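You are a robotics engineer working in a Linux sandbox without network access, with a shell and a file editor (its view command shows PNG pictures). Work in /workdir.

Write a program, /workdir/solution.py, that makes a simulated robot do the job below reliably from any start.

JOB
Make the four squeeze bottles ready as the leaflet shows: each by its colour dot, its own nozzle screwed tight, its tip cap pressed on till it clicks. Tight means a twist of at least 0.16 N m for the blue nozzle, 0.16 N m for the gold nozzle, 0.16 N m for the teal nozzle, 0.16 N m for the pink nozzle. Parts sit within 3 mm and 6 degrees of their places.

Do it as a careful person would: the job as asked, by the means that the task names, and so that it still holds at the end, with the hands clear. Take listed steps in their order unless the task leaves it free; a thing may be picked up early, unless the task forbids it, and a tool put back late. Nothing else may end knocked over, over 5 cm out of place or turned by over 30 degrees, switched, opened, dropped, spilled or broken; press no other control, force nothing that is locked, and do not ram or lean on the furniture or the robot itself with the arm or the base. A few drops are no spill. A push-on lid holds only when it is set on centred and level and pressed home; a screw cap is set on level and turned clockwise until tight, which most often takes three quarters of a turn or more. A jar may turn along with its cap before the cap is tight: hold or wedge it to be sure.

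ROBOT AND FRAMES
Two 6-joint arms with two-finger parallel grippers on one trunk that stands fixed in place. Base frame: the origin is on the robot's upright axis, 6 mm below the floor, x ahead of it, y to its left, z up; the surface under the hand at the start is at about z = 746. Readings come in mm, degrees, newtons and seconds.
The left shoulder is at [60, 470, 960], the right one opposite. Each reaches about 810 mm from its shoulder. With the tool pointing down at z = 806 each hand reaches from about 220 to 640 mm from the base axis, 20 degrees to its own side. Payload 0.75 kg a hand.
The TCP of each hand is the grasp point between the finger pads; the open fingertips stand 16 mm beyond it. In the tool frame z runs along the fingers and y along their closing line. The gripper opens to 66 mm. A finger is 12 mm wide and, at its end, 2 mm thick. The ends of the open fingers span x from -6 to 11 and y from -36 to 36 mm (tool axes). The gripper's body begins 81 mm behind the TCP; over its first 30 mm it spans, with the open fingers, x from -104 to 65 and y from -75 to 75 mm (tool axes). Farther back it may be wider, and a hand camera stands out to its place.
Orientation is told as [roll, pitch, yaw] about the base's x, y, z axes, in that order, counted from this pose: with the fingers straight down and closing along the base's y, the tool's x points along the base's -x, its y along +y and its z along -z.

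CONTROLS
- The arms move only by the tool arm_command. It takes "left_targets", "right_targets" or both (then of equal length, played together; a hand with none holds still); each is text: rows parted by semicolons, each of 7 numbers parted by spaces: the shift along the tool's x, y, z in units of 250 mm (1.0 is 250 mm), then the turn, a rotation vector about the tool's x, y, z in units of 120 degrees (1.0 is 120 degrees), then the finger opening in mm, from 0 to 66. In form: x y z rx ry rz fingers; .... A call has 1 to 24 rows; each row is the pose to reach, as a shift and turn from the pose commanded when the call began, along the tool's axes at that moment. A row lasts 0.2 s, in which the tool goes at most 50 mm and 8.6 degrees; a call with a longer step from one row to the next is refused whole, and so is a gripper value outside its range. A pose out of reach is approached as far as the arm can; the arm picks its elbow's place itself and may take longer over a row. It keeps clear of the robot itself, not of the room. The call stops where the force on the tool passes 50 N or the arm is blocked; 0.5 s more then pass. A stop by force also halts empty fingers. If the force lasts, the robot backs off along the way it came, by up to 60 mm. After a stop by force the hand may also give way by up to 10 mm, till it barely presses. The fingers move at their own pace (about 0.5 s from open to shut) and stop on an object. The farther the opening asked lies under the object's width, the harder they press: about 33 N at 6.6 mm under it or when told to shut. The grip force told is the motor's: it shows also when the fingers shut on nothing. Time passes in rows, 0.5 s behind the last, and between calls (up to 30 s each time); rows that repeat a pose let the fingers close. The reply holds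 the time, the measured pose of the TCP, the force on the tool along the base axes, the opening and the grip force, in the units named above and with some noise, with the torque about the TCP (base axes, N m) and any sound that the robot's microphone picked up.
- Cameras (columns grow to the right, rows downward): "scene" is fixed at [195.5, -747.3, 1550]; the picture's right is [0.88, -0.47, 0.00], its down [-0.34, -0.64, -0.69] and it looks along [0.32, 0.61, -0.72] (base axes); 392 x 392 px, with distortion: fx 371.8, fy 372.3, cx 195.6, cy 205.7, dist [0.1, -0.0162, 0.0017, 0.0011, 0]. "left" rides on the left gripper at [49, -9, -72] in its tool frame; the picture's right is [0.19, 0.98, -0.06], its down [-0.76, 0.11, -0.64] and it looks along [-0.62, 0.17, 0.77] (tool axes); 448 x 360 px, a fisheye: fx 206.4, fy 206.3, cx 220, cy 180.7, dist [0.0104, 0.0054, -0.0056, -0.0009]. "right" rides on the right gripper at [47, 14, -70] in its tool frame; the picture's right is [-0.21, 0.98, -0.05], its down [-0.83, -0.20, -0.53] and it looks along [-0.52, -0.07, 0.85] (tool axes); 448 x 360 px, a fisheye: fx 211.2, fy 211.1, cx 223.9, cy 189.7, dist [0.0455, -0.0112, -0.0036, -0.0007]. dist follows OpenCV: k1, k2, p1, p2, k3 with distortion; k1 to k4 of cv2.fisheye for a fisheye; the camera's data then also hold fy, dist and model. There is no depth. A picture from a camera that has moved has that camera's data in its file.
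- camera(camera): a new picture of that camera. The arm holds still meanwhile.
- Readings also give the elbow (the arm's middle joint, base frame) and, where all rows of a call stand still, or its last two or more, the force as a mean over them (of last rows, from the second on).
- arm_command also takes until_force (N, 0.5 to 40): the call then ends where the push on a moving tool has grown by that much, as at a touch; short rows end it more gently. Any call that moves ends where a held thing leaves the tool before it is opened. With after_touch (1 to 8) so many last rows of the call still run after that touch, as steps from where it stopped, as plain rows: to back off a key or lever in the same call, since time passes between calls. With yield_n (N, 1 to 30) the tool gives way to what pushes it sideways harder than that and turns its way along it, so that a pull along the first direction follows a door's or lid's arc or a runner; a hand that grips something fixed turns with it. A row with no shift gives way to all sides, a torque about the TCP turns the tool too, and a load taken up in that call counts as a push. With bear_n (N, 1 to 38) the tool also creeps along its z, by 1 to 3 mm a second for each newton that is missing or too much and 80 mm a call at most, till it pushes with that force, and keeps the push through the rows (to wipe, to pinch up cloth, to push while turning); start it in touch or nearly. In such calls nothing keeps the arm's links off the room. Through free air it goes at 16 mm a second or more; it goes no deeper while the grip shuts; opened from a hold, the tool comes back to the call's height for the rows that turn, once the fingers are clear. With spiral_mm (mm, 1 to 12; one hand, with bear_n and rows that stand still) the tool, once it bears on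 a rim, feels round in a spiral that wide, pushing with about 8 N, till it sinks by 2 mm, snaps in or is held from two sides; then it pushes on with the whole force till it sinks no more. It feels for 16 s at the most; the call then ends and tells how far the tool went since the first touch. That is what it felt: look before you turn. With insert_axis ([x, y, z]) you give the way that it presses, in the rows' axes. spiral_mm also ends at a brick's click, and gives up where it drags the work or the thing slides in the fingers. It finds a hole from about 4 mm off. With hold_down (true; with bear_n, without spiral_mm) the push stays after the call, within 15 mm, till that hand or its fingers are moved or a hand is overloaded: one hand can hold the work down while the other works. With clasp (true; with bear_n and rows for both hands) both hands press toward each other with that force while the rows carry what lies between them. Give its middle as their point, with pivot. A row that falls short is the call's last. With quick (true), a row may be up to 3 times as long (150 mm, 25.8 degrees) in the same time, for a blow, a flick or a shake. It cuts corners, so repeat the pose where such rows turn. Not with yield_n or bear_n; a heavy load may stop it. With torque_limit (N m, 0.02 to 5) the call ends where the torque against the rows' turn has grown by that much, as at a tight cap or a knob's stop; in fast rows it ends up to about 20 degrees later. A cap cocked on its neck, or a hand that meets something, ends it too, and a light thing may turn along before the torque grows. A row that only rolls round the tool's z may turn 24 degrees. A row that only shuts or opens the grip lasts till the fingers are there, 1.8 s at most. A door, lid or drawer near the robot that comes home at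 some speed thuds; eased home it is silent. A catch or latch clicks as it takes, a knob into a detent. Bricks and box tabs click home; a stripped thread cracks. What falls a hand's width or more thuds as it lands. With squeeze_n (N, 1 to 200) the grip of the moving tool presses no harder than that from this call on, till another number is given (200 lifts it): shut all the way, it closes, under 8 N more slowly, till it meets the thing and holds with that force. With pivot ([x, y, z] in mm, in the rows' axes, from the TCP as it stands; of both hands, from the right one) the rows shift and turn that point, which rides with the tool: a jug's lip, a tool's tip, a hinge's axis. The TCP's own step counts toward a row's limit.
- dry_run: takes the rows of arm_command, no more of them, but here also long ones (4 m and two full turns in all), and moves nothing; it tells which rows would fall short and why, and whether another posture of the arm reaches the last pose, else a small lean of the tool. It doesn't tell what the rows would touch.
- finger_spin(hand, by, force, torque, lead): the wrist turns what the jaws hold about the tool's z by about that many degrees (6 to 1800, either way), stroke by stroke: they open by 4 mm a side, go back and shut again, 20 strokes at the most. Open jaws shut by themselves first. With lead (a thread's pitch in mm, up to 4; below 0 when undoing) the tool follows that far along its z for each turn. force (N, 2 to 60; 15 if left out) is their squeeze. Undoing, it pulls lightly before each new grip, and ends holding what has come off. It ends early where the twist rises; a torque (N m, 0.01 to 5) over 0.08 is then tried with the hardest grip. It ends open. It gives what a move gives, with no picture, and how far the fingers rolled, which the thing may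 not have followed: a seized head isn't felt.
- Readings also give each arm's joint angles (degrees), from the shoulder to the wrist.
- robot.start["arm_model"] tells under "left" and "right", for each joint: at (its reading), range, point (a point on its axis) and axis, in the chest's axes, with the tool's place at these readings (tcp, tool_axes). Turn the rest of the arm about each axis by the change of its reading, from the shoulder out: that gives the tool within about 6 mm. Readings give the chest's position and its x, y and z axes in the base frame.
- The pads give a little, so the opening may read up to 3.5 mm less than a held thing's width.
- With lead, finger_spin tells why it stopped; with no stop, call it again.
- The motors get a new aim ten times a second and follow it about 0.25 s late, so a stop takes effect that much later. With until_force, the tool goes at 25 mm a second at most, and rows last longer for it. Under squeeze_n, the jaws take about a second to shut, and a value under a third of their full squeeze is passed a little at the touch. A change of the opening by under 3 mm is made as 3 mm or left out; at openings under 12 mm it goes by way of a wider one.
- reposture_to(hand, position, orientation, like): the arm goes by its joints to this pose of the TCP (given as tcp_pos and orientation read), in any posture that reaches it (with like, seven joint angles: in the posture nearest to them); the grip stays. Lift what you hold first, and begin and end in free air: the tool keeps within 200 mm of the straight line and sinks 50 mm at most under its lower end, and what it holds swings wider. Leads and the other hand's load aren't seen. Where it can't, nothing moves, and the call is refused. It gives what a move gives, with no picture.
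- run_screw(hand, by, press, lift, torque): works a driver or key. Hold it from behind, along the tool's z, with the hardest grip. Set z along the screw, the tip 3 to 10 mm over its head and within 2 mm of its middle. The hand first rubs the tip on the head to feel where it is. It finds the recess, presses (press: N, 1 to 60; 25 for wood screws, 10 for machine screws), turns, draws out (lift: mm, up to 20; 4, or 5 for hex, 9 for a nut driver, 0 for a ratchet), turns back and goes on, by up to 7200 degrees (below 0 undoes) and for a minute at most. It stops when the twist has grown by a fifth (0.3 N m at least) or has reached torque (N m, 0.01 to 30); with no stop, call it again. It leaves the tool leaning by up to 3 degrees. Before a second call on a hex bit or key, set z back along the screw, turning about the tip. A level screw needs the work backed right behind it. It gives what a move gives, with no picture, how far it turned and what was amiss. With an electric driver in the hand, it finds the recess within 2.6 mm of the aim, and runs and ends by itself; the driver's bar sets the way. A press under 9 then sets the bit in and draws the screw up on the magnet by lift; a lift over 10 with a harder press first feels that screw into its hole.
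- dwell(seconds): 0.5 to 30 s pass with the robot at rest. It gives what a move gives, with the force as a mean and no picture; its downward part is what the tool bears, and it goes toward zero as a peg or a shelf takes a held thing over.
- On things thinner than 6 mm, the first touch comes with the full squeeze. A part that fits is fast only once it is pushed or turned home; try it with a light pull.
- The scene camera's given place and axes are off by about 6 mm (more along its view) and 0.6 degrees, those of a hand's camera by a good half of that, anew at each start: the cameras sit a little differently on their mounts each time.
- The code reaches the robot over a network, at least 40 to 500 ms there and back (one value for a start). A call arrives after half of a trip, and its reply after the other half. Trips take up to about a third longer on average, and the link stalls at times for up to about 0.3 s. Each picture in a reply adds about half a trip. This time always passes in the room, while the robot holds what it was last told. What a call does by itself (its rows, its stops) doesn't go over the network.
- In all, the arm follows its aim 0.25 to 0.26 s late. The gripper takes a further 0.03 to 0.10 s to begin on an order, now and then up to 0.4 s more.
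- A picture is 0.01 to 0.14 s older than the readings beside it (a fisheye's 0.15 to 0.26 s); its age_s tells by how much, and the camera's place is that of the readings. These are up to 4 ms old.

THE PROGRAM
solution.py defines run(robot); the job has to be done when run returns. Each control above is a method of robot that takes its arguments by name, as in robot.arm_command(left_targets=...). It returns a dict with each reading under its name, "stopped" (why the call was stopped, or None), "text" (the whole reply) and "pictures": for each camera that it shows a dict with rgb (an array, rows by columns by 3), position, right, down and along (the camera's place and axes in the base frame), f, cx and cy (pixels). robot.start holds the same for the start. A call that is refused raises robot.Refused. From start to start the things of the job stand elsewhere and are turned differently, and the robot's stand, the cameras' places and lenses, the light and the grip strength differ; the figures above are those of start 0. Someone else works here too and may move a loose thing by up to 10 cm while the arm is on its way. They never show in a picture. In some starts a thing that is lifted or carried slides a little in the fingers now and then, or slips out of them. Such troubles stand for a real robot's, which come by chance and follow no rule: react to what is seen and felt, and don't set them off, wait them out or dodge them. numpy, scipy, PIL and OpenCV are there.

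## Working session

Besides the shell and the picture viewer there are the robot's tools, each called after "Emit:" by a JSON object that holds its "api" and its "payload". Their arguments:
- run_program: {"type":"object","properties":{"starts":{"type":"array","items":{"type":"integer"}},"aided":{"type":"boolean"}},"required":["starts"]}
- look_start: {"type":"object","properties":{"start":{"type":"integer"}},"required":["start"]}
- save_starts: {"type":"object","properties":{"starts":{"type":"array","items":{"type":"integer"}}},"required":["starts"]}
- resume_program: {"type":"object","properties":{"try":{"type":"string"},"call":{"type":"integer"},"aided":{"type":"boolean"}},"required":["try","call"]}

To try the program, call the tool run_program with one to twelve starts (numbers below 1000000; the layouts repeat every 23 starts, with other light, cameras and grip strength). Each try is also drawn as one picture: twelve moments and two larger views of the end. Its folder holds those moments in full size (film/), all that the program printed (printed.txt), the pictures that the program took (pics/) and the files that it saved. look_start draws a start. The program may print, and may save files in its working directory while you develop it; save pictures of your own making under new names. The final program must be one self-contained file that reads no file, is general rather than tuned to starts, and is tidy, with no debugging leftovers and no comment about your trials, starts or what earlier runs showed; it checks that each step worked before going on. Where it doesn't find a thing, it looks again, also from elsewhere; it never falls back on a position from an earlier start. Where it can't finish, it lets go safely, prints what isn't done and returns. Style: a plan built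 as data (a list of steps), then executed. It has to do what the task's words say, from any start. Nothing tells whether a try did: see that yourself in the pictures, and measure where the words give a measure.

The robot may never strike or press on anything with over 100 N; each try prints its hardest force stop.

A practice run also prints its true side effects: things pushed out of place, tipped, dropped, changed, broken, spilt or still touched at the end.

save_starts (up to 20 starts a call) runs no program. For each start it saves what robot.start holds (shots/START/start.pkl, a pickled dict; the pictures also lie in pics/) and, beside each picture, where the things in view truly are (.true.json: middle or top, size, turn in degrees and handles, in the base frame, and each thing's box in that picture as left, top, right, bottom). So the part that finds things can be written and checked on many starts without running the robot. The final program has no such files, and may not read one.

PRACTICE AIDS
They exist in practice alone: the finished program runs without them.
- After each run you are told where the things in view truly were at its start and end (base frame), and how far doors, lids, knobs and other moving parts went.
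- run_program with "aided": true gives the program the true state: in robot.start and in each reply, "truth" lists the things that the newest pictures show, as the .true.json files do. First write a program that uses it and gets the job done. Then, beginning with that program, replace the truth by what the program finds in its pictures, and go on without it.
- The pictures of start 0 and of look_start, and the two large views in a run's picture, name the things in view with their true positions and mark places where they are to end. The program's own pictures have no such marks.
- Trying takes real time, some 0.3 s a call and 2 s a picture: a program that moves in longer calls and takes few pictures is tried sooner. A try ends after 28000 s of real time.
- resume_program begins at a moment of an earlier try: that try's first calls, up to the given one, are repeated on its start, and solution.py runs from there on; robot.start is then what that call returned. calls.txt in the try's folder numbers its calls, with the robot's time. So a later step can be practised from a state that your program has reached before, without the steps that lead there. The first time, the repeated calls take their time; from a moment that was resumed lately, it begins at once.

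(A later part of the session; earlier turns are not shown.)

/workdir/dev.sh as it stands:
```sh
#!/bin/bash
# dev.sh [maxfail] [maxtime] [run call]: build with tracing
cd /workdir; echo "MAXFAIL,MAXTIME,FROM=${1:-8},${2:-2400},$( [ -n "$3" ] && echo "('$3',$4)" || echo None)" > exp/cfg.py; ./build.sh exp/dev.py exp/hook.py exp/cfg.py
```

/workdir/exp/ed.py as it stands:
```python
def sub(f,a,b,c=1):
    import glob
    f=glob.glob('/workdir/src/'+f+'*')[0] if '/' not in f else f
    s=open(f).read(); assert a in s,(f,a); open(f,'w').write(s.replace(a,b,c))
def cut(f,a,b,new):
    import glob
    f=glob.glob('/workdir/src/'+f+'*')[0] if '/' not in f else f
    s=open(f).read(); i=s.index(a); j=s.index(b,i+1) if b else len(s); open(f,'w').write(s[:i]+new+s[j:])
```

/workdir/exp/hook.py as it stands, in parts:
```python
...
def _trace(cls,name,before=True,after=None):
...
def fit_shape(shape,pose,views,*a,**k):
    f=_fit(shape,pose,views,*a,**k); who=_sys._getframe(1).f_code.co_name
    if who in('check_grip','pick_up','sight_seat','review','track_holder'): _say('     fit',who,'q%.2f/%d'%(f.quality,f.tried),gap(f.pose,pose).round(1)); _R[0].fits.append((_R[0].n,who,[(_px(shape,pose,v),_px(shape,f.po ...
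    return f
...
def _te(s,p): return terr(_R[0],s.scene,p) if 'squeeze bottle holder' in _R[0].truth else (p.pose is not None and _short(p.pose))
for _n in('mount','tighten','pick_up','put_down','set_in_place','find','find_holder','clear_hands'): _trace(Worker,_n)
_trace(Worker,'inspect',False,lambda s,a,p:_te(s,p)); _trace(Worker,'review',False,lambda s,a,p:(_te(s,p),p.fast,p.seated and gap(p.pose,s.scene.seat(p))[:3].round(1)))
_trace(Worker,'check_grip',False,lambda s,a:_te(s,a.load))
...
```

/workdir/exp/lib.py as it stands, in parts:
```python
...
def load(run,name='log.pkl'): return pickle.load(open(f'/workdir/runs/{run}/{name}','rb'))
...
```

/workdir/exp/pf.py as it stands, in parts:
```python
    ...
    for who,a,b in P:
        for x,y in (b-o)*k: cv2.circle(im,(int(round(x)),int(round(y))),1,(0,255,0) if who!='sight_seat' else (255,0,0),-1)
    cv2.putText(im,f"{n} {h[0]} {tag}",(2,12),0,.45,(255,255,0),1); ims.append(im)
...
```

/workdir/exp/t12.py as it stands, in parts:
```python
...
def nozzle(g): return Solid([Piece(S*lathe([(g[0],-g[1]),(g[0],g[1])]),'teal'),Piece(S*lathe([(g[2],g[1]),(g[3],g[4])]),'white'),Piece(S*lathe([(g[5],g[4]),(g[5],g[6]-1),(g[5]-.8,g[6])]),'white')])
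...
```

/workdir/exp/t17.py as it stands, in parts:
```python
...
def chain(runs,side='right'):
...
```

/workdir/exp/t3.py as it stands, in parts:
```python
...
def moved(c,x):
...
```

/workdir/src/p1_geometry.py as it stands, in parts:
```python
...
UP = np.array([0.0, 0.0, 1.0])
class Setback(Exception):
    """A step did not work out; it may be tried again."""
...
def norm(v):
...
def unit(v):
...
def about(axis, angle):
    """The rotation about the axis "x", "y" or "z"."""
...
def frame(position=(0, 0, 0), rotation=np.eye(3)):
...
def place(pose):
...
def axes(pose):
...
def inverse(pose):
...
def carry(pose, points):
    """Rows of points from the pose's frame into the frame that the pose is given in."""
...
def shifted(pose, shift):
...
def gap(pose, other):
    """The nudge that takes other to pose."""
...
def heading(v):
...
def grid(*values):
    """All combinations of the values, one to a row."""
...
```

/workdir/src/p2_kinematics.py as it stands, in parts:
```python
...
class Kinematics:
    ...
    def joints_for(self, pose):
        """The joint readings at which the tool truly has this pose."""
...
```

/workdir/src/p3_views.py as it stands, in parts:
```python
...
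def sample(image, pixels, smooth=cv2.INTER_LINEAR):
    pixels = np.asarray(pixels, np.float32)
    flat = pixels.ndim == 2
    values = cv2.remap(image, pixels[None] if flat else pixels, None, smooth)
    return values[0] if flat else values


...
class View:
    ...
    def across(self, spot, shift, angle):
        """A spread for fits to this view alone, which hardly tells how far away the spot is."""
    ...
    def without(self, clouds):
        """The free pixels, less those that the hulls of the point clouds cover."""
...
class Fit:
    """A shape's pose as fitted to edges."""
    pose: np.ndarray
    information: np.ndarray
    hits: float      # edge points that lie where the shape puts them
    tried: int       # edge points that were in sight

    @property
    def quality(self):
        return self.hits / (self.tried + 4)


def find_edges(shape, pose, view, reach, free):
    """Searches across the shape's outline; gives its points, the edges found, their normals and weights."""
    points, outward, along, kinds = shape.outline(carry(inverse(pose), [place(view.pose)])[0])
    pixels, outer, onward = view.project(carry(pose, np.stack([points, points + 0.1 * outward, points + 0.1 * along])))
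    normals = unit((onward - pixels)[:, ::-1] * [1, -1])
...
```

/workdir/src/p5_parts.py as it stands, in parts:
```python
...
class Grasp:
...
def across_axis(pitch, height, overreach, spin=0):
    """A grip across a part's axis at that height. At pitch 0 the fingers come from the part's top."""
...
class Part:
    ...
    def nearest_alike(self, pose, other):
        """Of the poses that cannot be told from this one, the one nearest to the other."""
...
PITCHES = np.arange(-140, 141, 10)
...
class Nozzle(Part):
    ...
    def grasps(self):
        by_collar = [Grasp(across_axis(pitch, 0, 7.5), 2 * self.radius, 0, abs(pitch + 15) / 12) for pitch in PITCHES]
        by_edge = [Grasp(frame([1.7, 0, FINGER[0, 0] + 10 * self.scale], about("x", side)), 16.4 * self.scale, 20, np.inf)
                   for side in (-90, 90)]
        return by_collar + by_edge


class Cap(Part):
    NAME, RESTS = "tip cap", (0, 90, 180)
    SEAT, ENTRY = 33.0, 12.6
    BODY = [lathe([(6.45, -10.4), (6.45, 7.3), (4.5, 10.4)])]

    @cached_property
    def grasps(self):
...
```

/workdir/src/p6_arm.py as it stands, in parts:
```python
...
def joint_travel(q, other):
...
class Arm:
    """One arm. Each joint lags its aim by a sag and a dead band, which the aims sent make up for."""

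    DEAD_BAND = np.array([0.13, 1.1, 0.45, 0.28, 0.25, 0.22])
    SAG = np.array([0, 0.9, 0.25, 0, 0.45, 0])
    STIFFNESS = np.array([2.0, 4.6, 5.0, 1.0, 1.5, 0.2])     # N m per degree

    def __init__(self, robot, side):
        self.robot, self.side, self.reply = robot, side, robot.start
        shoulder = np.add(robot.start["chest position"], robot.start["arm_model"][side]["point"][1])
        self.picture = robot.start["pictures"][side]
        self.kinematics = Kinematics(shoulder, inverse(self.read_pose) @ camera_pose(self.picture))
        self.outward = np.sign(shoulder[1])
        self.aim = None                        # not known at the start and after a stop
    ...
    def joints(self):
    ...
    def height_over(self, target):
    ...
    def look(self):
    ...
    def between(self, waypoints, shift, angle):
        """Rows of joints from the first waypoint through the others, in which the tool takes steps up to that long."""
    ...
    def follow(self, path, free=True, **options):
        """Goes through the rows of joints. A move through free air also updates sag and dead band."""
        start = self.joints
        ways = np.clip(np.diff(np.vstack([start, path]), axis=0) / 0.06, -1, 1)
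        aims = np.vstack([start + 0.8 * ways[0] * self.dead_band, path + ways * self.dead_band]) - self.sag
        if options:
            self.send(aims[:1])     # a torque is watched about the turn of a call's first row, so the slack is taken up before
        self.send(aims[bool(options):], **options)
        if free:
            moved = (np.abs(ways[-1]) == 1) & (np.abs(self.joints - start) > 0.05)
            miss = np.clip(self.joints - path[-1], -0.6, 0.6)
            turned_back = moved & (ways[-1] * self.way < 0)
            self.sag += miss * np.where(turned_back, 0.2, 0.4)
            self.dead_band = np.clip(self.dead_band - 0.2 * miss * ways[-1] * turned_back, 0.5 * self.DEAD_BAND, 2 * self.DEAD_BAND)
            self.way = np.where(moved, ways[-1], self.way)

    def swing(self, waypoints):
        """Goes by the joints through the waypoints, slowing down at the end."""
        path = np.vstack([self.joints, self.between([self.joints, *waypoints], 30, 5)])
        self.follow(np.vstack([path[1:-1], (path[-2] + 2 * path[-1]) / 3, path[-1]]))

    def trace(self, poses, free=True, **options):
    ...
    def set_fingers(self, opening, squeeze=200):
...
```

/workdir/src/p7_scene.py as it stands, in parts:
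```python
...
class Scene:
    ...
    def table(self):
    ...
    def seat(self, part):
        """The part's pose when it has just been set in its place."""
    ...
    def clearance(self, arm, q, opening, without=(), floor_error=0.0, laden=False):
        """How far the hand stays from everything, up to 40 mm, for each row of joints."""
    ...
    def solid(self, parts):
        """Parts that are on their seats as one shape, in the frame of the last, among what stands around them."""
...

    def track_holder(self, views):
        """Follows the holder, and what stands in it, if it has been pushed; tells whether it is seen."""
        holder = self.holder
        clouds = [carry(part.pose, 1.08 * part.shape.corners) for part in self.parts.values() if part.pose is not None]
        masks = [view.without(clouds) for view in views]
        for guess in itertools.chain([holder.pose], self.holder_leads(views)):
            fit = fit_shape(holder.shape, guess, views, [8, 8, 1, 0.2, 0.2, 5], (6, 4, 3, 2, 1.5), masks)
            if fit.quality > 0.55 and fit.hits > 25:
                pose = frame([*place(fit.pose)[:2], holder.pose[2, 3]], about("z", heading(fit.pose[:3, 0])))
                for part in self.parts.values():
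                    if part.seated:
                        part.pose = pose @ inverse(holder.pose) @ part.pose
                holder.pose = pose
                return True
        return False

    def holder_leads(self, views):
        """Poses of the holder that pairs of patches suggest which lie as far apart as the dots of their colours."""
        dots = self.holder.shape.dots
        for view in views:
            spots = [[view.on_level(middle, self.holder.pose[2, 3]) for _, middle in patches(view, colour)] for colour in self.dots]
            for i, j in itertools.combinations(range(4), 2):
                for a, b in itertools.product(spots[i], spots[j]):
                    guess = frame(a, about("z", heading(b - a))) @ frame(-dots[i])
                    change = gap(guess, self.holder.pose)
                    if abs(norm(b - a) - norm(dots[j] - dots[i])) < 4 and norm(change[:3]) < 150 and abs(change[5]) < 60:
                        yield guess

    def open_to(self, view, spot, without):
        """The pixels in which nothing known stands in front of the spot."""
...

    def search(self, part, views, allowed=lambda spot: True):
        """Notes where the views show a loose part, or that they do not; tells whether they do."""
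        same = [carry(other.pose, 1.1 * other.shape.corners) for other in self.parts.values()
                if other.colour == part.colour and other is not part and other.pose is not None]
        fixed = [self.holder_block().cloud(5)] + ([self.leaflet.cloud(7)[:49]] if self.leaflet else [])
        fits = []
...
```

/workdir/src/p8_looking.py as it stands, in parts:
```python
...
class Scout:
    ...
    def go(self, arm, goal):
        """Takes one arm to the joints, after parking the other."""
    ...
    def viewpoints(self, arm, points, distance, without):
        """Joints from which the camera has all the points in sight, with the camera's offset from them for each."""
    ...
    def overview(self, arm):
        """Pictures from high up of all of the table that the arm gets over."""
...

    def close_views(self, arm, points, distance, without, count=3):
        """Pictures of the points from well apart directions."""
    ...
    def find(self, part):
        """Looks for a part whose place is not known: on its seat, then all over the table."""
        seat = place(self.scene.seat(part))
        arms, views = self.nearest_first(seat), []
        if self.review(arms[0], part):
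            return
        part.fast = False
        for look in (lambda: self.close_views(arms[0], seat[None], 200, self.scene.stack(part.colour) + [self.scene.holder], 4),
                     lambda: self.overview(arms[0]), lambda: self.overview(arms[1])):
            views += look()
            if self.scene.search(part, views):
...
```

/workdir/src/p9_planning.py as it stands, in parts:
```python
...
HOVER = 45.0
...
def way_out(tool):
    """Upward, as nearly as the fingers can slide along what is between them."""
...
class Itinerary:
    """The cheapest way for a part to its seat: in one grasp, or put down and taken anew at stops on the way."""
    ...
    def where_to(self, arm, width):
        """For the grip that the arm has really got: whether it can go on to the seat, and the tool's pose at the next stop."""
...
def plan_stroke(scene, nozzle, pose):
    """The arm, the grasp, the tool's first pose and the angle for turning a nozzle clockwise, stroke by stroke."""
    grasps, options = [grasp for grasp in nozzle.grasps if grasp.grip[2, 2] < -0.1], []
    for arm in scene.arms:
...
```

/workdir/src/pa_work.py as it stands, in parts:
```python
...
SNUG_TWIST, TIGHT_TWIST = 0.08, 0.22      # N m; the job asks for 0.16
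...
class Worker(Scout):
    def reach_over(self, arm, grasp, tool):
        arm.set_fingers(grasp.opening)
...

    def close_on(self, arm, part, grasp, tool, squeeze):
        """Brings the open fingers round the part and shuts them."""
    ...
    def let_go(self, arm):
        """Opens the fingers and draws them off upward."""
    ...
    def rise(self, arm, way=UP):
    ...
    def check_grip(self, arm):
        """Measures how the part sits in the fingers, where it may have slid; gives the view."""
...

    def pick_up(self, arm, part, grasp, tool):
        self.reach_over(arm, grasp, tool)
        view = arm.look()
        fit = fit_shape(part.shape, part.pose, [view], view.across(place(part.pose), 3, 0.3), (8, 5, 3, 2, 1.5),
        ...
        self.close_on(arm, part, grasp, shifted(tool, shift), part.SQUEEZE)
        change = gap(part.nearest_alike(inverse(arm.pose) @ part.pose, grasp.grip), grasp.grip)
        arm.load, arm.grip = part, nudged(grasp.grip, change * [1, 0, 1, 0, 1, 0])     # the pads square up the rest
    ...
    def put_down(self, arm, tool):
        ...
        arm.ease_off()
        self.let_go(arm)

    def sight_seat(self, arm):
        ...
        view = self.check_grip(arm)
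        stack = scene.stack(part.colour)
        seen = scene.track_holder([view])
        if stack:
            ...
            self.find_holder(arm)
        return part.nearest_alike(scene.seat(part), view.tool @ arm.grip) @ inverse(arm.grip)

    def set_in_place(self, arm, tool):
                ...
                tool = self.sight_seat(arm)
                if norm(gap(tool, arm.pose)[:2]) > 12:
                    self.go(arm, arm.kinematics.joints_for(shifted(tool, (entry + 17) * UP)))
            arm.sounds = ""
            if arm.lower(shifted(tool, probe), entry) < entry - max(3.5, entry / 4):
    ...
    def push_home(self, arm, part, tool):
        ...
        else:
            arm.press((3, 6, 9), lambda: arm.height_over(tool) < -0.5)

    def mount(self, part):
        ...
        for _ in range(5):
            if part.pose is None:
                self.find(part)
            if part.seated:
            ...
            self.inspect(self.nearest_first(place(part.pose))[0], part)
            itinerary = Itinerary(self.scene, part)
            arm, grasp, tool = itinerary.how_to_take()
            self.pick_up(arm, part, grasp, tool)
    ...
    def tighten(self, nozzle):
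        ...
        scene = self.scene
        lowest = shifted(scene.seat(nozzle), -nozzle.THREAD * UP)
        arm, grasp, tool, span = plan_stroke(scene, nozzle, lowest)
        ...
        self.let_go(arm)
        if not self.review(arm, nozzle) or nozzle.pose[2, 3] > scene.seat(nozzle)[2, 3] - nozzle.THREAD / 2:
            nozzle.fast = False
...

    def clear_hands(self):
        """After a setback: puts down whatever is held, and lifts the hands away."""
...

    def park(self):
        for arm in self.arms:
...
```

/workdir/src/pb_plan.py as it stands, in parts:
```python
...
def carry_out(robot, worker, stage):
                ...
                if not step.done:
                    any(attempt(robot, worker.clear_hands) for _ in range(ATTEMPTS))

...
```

View /workdir/v/a.png

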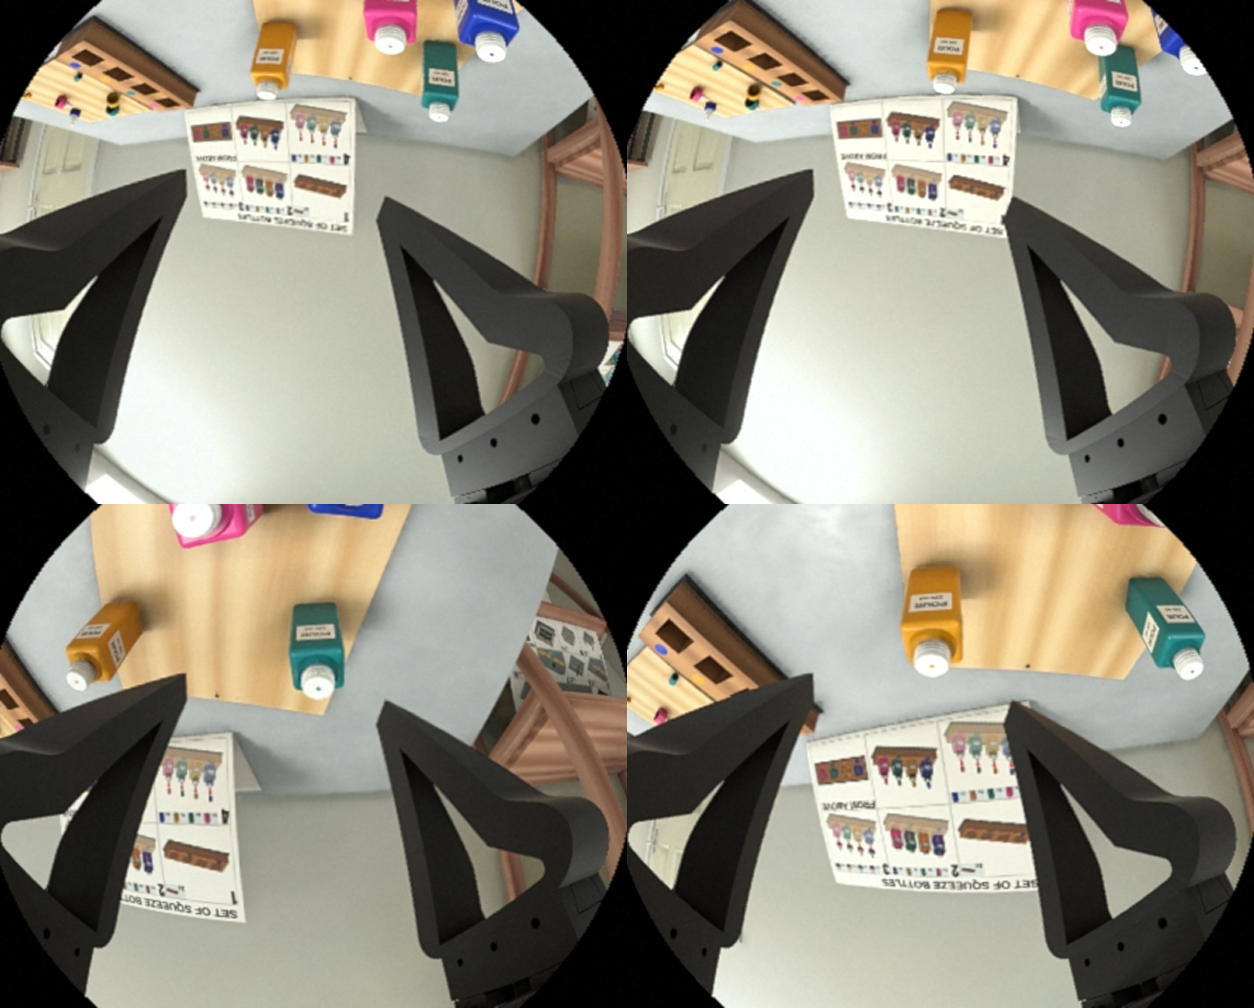

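```bash
cd /workdir && cat > /tmp/e.py <<'EOF'
exec(open('/workdir/exp/ed.py').read())
# empty outlines
sub('p3','''    pixels = np.asarray(pixels, np.float32)
    flat = pixels.ndim == 2
''','''    pixels = np.asarray(pixels, np.float32)
    if not pixels.size:
        return np.zeros(pixels.shape[:-1] + image.shape[2:], image.dtype)
    flat = pixels.ndim == 2
''')
sub('p3','''        return self.hits / (self.tried + 4)
''','''        return self.hits / (self.tried + 4)

    @property
    def refuted(self):
        """Whether the place was well in sight, and the shape is not there."""
        return self.tried > 20 and self.quality < 0.27
''')
# turning grasps
sub('p5','''        return by_collar + by_edge
''','''        return by_collar + by_edge

    @cached_property
    def turning_grasps(self):
        """Grasps so high on the collar that the fingertips stay off the bottle's shoulder."""
        pitches = PITCHES[np.abs(PITCHES) < 85]
        heights = np.abs(about("z", pitches)[:, :2, 0]) @ [6, 8.5] - 3.5
        return [Grasp(across_axis(pitch, height, 6), 2 * self.radius) for pitch, height in zip(pitches, heights)]
''')
sub('p9','''    grasps, options = [grasp for grasp in nozzle.grasps if grasp.grip[2, 2] < -0.1], []''','''    grasps, options = nozzle.turning_grasps, []''')
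# lag model
sub('p6','''    DEAD_BAND = np.array([0.13, 1.1, 0.45, 0.28, 0.25, 0.22])
    SAG = np.array([0, 0.9, 0.25, 0, 0.45, 0])
''','''    DEAD_BAND = np.array([0.12, 1.05, 0.38, 0.22, 0.17, 0.16])
    SAG = np.array([0, 1.1, 0.35, 0, 0.2, 0])
    LEARNING_RATE = np.array([0.2, 0.4, 0.25, 0.15, 0.2, 0.15])
''')
sub('p6','''            self.sag += miss * np.where(turned_back, 0.2, 0.4)
            self.dead_band = np.clip(self.dead_band - 0.2 * miss * ways[-1] * turned_back, 0.5 * self.DEAD_BAND, 2 * self.DEAD_BAND)
''','''            self.sag += miss * np.where(turned_back, 0.5, 1)
            self.dead_band = np.clip(self.dead_band - 0.5 * miss * ways[-1] * turned_back, 0.5 * self.DEAD_BAND, 2 * self.DEAD_BAND)
''')
sub('p6','miss = np.clip(self.joints - path[-1], -0.6, 0.6)','miss = self.LEARNING_RATE * np.clip(self.joints - path[-1], -0.6, 0.6)')
sub('p6','''self.between([self.joints, *waypoints], 30, 5)''','''self.between([self.joints, *waypoints], *((30, 5) if self.load else (42, 7)))''')
# holder tracking
cut('p7','    def track_holder','    def holder_leads','''    def track_holder(self, views, play, guess=None):
        """Fits the holder near where it was, or near a guess, and takes along what stands in it; gives the fit."""
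        holder = self.holder
        clouds = [carry(part.pose, 1.08 * part.shape.corners) for part in self.parts.values() if part.pose is not None]
        fit = fit_shape(holder.shape, holder.pose if guess is None else guess, views, [play, play, 0.5, 0.1, 0.1, 0.4 * play],
                        (6, 4, 3, 2, 1.5), [view.without(clouds) for view in views])
        if fit.sure:
            pose = frame([*place(fit.pose)[:2], holder.pose[2, 3]], about("z", heading(fit.pose[:3, 0])))
            for part in self.parts.values():
                if part.seated:
                    part.pose = pose @ inverse(holder.pose) @ part.pose
            holder.pose = pose
        return fit

    def track_stack(self, colour, views, spread):
        """Fits the seated parts of a colour, which have some play in their pocket; gives the fit."""
        stack = self.stack(colour)
        held = [carry(arm.load.pose, 1.1 * arm.load.shape.corners) for arm in self.arms if arm.load]
        fit = fit_shape(self.solid(stack), stack[-1].pose, views, spread, (6, 4, 2, 1.5), [view.without(held) for view in views])
        if fit.quality > 0.4:
            shift = place(fit.pose) - place(stack[-1].pose)
            for part in stack:
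                part.pose = shifted(part.pose, shift)
        return fit

''')
sub('p3','''    @property
    def refuted''','''    @property
    def sure(self):
        return self.hits > 25 and self.quality > 0.55

    @property
    def refuted''')
sub('p7','''    def search(self, part''','''    def strayed(self, views):
        """The loose parts that the views show to have left their places."""
        for part in self.parts.values():
            if part.pose is not None and not part.seated:
                spot = place(part.pose)
                near = [view for view in views if norm(place(view.pose) - spot) < 200 + 8 * part.radius]
                if near and fit_shape(part.shape, part.pose, near, [3, 3, 2, 4, 4, 10], (6, 4, 2, 1.5),
                                      [self.open_to(view, spot, [part]) for view in near]).refuted:
                    yield part

    def search(self, part''')
# looking
cut('p8','    def close_views',None,'''    def close_views(self, arm, points, distance, without, count=3, slant=0):
        """Pictures of the points from well apart directions, if possible that far off the vertical."""
        q, offsets = self.viewpoints(arm, points, distance, without)
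        merit = 3 * np.minimum(np.degrees(np.arccos(unit(offsets)[:, 2])) - slant, 0) - 45 * norm(offsets) / distance
        views, apart = [], np.full(len(q), 55.0)
        while len(views) < min(count, len(q)):
            chosen = np.argmax(merit + apart - joint_travel(q, arm.joints) / 5)
            self.go(arm, q[chosen])
            views.append(arm.look())
            apart = np.minimum(apart, np.degrees(norm(unit(offsets) - unit(offsets[chosen]))))
        return views

    def free_arms(self, spot):
        """The arms that hold nothing, the nearest to the spot first."""
        return sorted((arm for arm in self.arms if not arm.load), key=lambda arm: norm(arm.kinematics.shoulder - spot))

    def look_around(self, spot, without):
        """Ever more views: from round the spot, then of the whole table."""
        arms = self.free_arms(spot)
        views = self.close_views(arms[0], spot + grid([-45, 45], [-45, 45], [0]), 260, without, 4)
        yield views
        for arm in arms:
            views = views + self.overview(arm)
            yield views

    def find_holder(self):
        scene = self.scene
        for views in self.look_around(place(scene.holder.pose), [scene.holder, *(part for part in scene.parts.values() if part.seated)]):
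            if views and any(scene.track_holder(views, 8, guess).sure for guess in itertools.chain([None], scene.holder_leads(views))):
                return
        raise Setback("the holder is not to be seen")

    def find(self, part, spot):
        """Looks for a loose part whose place is not known."""
        part.pose = None
        if not any(self.scene.search(part, views) for views in self.look_around(spot, [self.scene.holder, *self.scene.stack(part.colour)])):
            raise Setback(f"the {part} is not to be seen")

    def inspect(self, part):
        """Has a close look at the part and its neighbours, and follows those that have been moved."""
        for _ in range(3):
            spot = place(part.pose)
            views = self.close_views(self.free_arms(spot)[0], carry(part.pose, part.shape.corners[::5]), 90 + 1.1 * (part.top - part.foot), [part])
            if not self.scene.search(part, views, lambda other: norm(other - spot) < 180):
                self.find(part, spot)
            elif norm(place(part.pose) - spot) < 20:
                break
        for other in self.scene.strayed(views):
            self.find(other, place(other.pose))

    def review(self, arm, part):
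        """Looks whether the part is on its seat, and measures it and what is under it."""
        scene = self.scene
        part.pose, part.seated = scene.seat(part) if part.pose is None else part.pose, True
        points = place(part.pose) + grid([-20, 20], [-20, 20], [scene.holder.pose[2, 3] + 30 - part.pose[2, 3], part.top])
        views = self.close_views(arm, points, 150, [scene.holder, *scene.stack(part.colour)], 2, 30)
        if not views:
            raise Setback(f"there is no way to see the {part}'s place")
        scene.track_holder(views, 1.5)
        scene.track_stack(part.colour, views, [1.5, 1.5, 0.5, 0.1, 0.1, 1])
        fit = fit_shape(scene.solid([part]), part.pose, views, [0.5, 0.5, 2, 0.1, 0.1, 1], (6, 4, 2, 1.5))
        part.pose = fit.pose
        if fit.quality < 0.3 or norm(gap(fit.pose, scene.seat(part))[:2]) > 4:
            part.pose, part.seated = None, False
        return part.seated


''')
# work
cut('pa','    def reach_over','    def close_on','''    def reach_over(self, arm, part, grasp, tool):
        """Brings the open hand over the part; gives the tool's pose for the grasp as a last look corrects it."""
        arm.set_fingers(grasp.opening)
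        self.go(arm, arm.kinematics.joints_for(shifted(tool, HOVER * way_out(tool))))
        view, spot = arm.look(), place(part.pose)
        if part.seated:
            fit = self.scene.track_stack(part.colour, [view], view.across(spot, 2, 0.05))
        else:
            fit = fit_shape(part.shape, part.pose, [view], view.across(spot, 3, 0.3), (8, 5, 3, 2, 1.5), [self.scene.open_to(view, spot, [part])])
        shift = place(fit.pose) - spot
        if fit.quality < 0.3 or norm(shift) > 5:
            grasp.cost += 2
            raise Setback(f"the {part} has moved")
        part.pose = frame(spot + shift, axes(part.pose))
        return shifted(tool, shift)

''')
cut('pa','    def pick_up','        change = gap(part.nearest_alike','''    def pick_up(self, arm, part, grasp, tool):
        self.close_on(arm, part, grasp, self.reach_over(arm, part, grasp, tool), part.SQUEEZE)
''')
cut('pa','        stack = scene.stack(part.colour)\n        seen','        return part.nearest_alike(scene.seat','''        fits = [scene.track_holder([view], 1)]
        if scene.stack(part.colour):
            fits.append(scene.track_stack(part.colour, [view], view.across(place(scene.stack(part.colour)[-1].pose), 1, 0.05)))
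        if max(fits, key=lambda fit: fit.quality).refuted:
            raise Setback("the holder has moved")
''')
sub('pa','''                if norm(gap(tool, arm.pose)[:2]) > 12:
                    self.go(arm, arm.kinematics.joints_for(shifted(tool, (entry + 17) * UP)))
''','')
sub('pa','lambda: arm.height_over(tool) < -0.5','lambda: arm.height_over(tool) < 1.5')
cut('pa','            if part.pose is None:\n                self.find(part)','            itinerary = Itinerary(self.scene, part)\n            arm, grasp','''            seat = place(self.scene.seat(part))
            if part.pose is None and not self.review(self.free_arms(seat)[0], part):
                self.find(part, seat)
            if part.seated:
                return
            part.fast = False
            self.inspect(part)
''')
cut('pa','        lowest = shifted(scene.seat(nozzle)','        self.let_go(arm)\n        if not self.review(arm, nozzle)','''        arm, grasp, tool, span = plan_stroke(scene, nozzle, shifted(scene.seat(nozzle), -nozzle.THREAD * UP))
        tool = self.reach_over(arm, nozzle, grasp, tool)

        def arc(angles, heights):
            return tool @ grasp.grip @ frame(np.multiply.outer(heights, UP), about("z", np.negative(angles))) @ inverse(grasp.grip)

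        turned, snug, height = 0, False, span / 360 * nozzle.LEAD
        while not nozzle.fast and turned < 1000:
            self.close_on(arm, nozzle, grasp, arc(0, height), 25 if snug else 16)
            angles = np.linspace(0, min(span, 30), 16)[1:] if snug else np.linspace(0, span, int(span / 6.5) + 2)[1:]
            sinking = angles / 360 * nozzle.LEAD + np.minimum(angles / 10, 1)
            arm.trace(arc(angles, height - sinking), free=False, torque_limit=TIGHT_TWIST if snug else SNUG_TWIST)
            nozzle.fast, snug = snug and bool(arm.reply["stopped"]), bool(arm.reply["stopped"])
            angle = max(-gap(arm.pose, tool)[5], 1)
            turned += max(angle, 10)
            height = min(height + snug, 3)     # a fingertip that rubs on the bottle stops a stroke, too
            arm.set_fingers(grasp.opening)
            if not nozzle.fast:
                arm.trace(arc(np.linspace(angle, 0, int(angle / 7.5) + 2)[1:], height))
        nozzle.pose = shifted(nozzle.pose, max(-turned / 360 * nozzle.LEAD, (tool @ grasp.grip - nozzle.pose)[2, 3]) * UP)
''')
sub('pa','nozzle.THREAD / 2:','0.7 * nozzle.THREAD:')
sub('pa','''            self.reach_over(arm, grasp, tool)
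            self.close_on(arm, cap, grasp, tool, cap.SQUEEZE)''','''            self.close_on(arm, cap, grasp, self.reach_over(arm, cap, grasp, tool), cap.SQUEEZE)''')
cut('pa','    def clear_hands','    def park','''    def recover(self):
        """After a setback: lifts the hands away, makes sure of the holder's place and puts down what is held."""
        for arm in self.arms:
            if arm.load:
                self.rise(arm)
                self.check_grip(arm)
            elif arm.asked_opening == 0 or self.scene.clearance(arm, arm.joints[None], arm.opening)[0] < 15:
                self.let_go(arm)
        self.find_holder()
        for arm in self.arms:
            if arm.load:
                itinerary = Itinerary(self.scene, arm.load)
                itinerary.ahead[0] = np.inf
                self.put_down(arm, itinerary.where_to(arm, arm.opening)[1])

''')
sub('pb','worker.clear_hands','worker.recover')
sub('/workdir/exp/hook.py',"'clear_hands'","'recover'")
sub('/workdir/exp/hook.py',"_trace(Worker,'inspect',False,lambda s,a,p:_te(s,p))","_trace(Worker,'inspect',False,lambda s,p:_te(s,p))")
sub('/workdir/exp/hook.py',"('check_grip','pick_up','sight_seat','review','track_holder')","('check_grip','reach_over','track_stack','review','track_holder')")
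sub('/workdir/exp/pf.py',"'sight_seat'","'track_stack'")
EOF
python3 /tmp/e.py && grep -n "ahead" src/p9*.py && ./dev.sh 8 3000
```

```text
56:        self.ahead = np.zeros(1)       # the cost from each stop on
67:            ahead = REGRASP_COST + lean(np.array(poses)) / 30 + (costs + self.in_hand).min((1, 2))
68:            self.in_hand = np.minimum(self.in_hand, (costs + ahead[:, None, None]).min(0))
69:        self.stops, self.ahead = self.stops + poses, np.r_[self.ahead, ahead]
84:            costs = np.array(costs)[:, 0] + self.ahead[:, None]
90:            self.ahead = np.minimum(self.ahead, 500)
```

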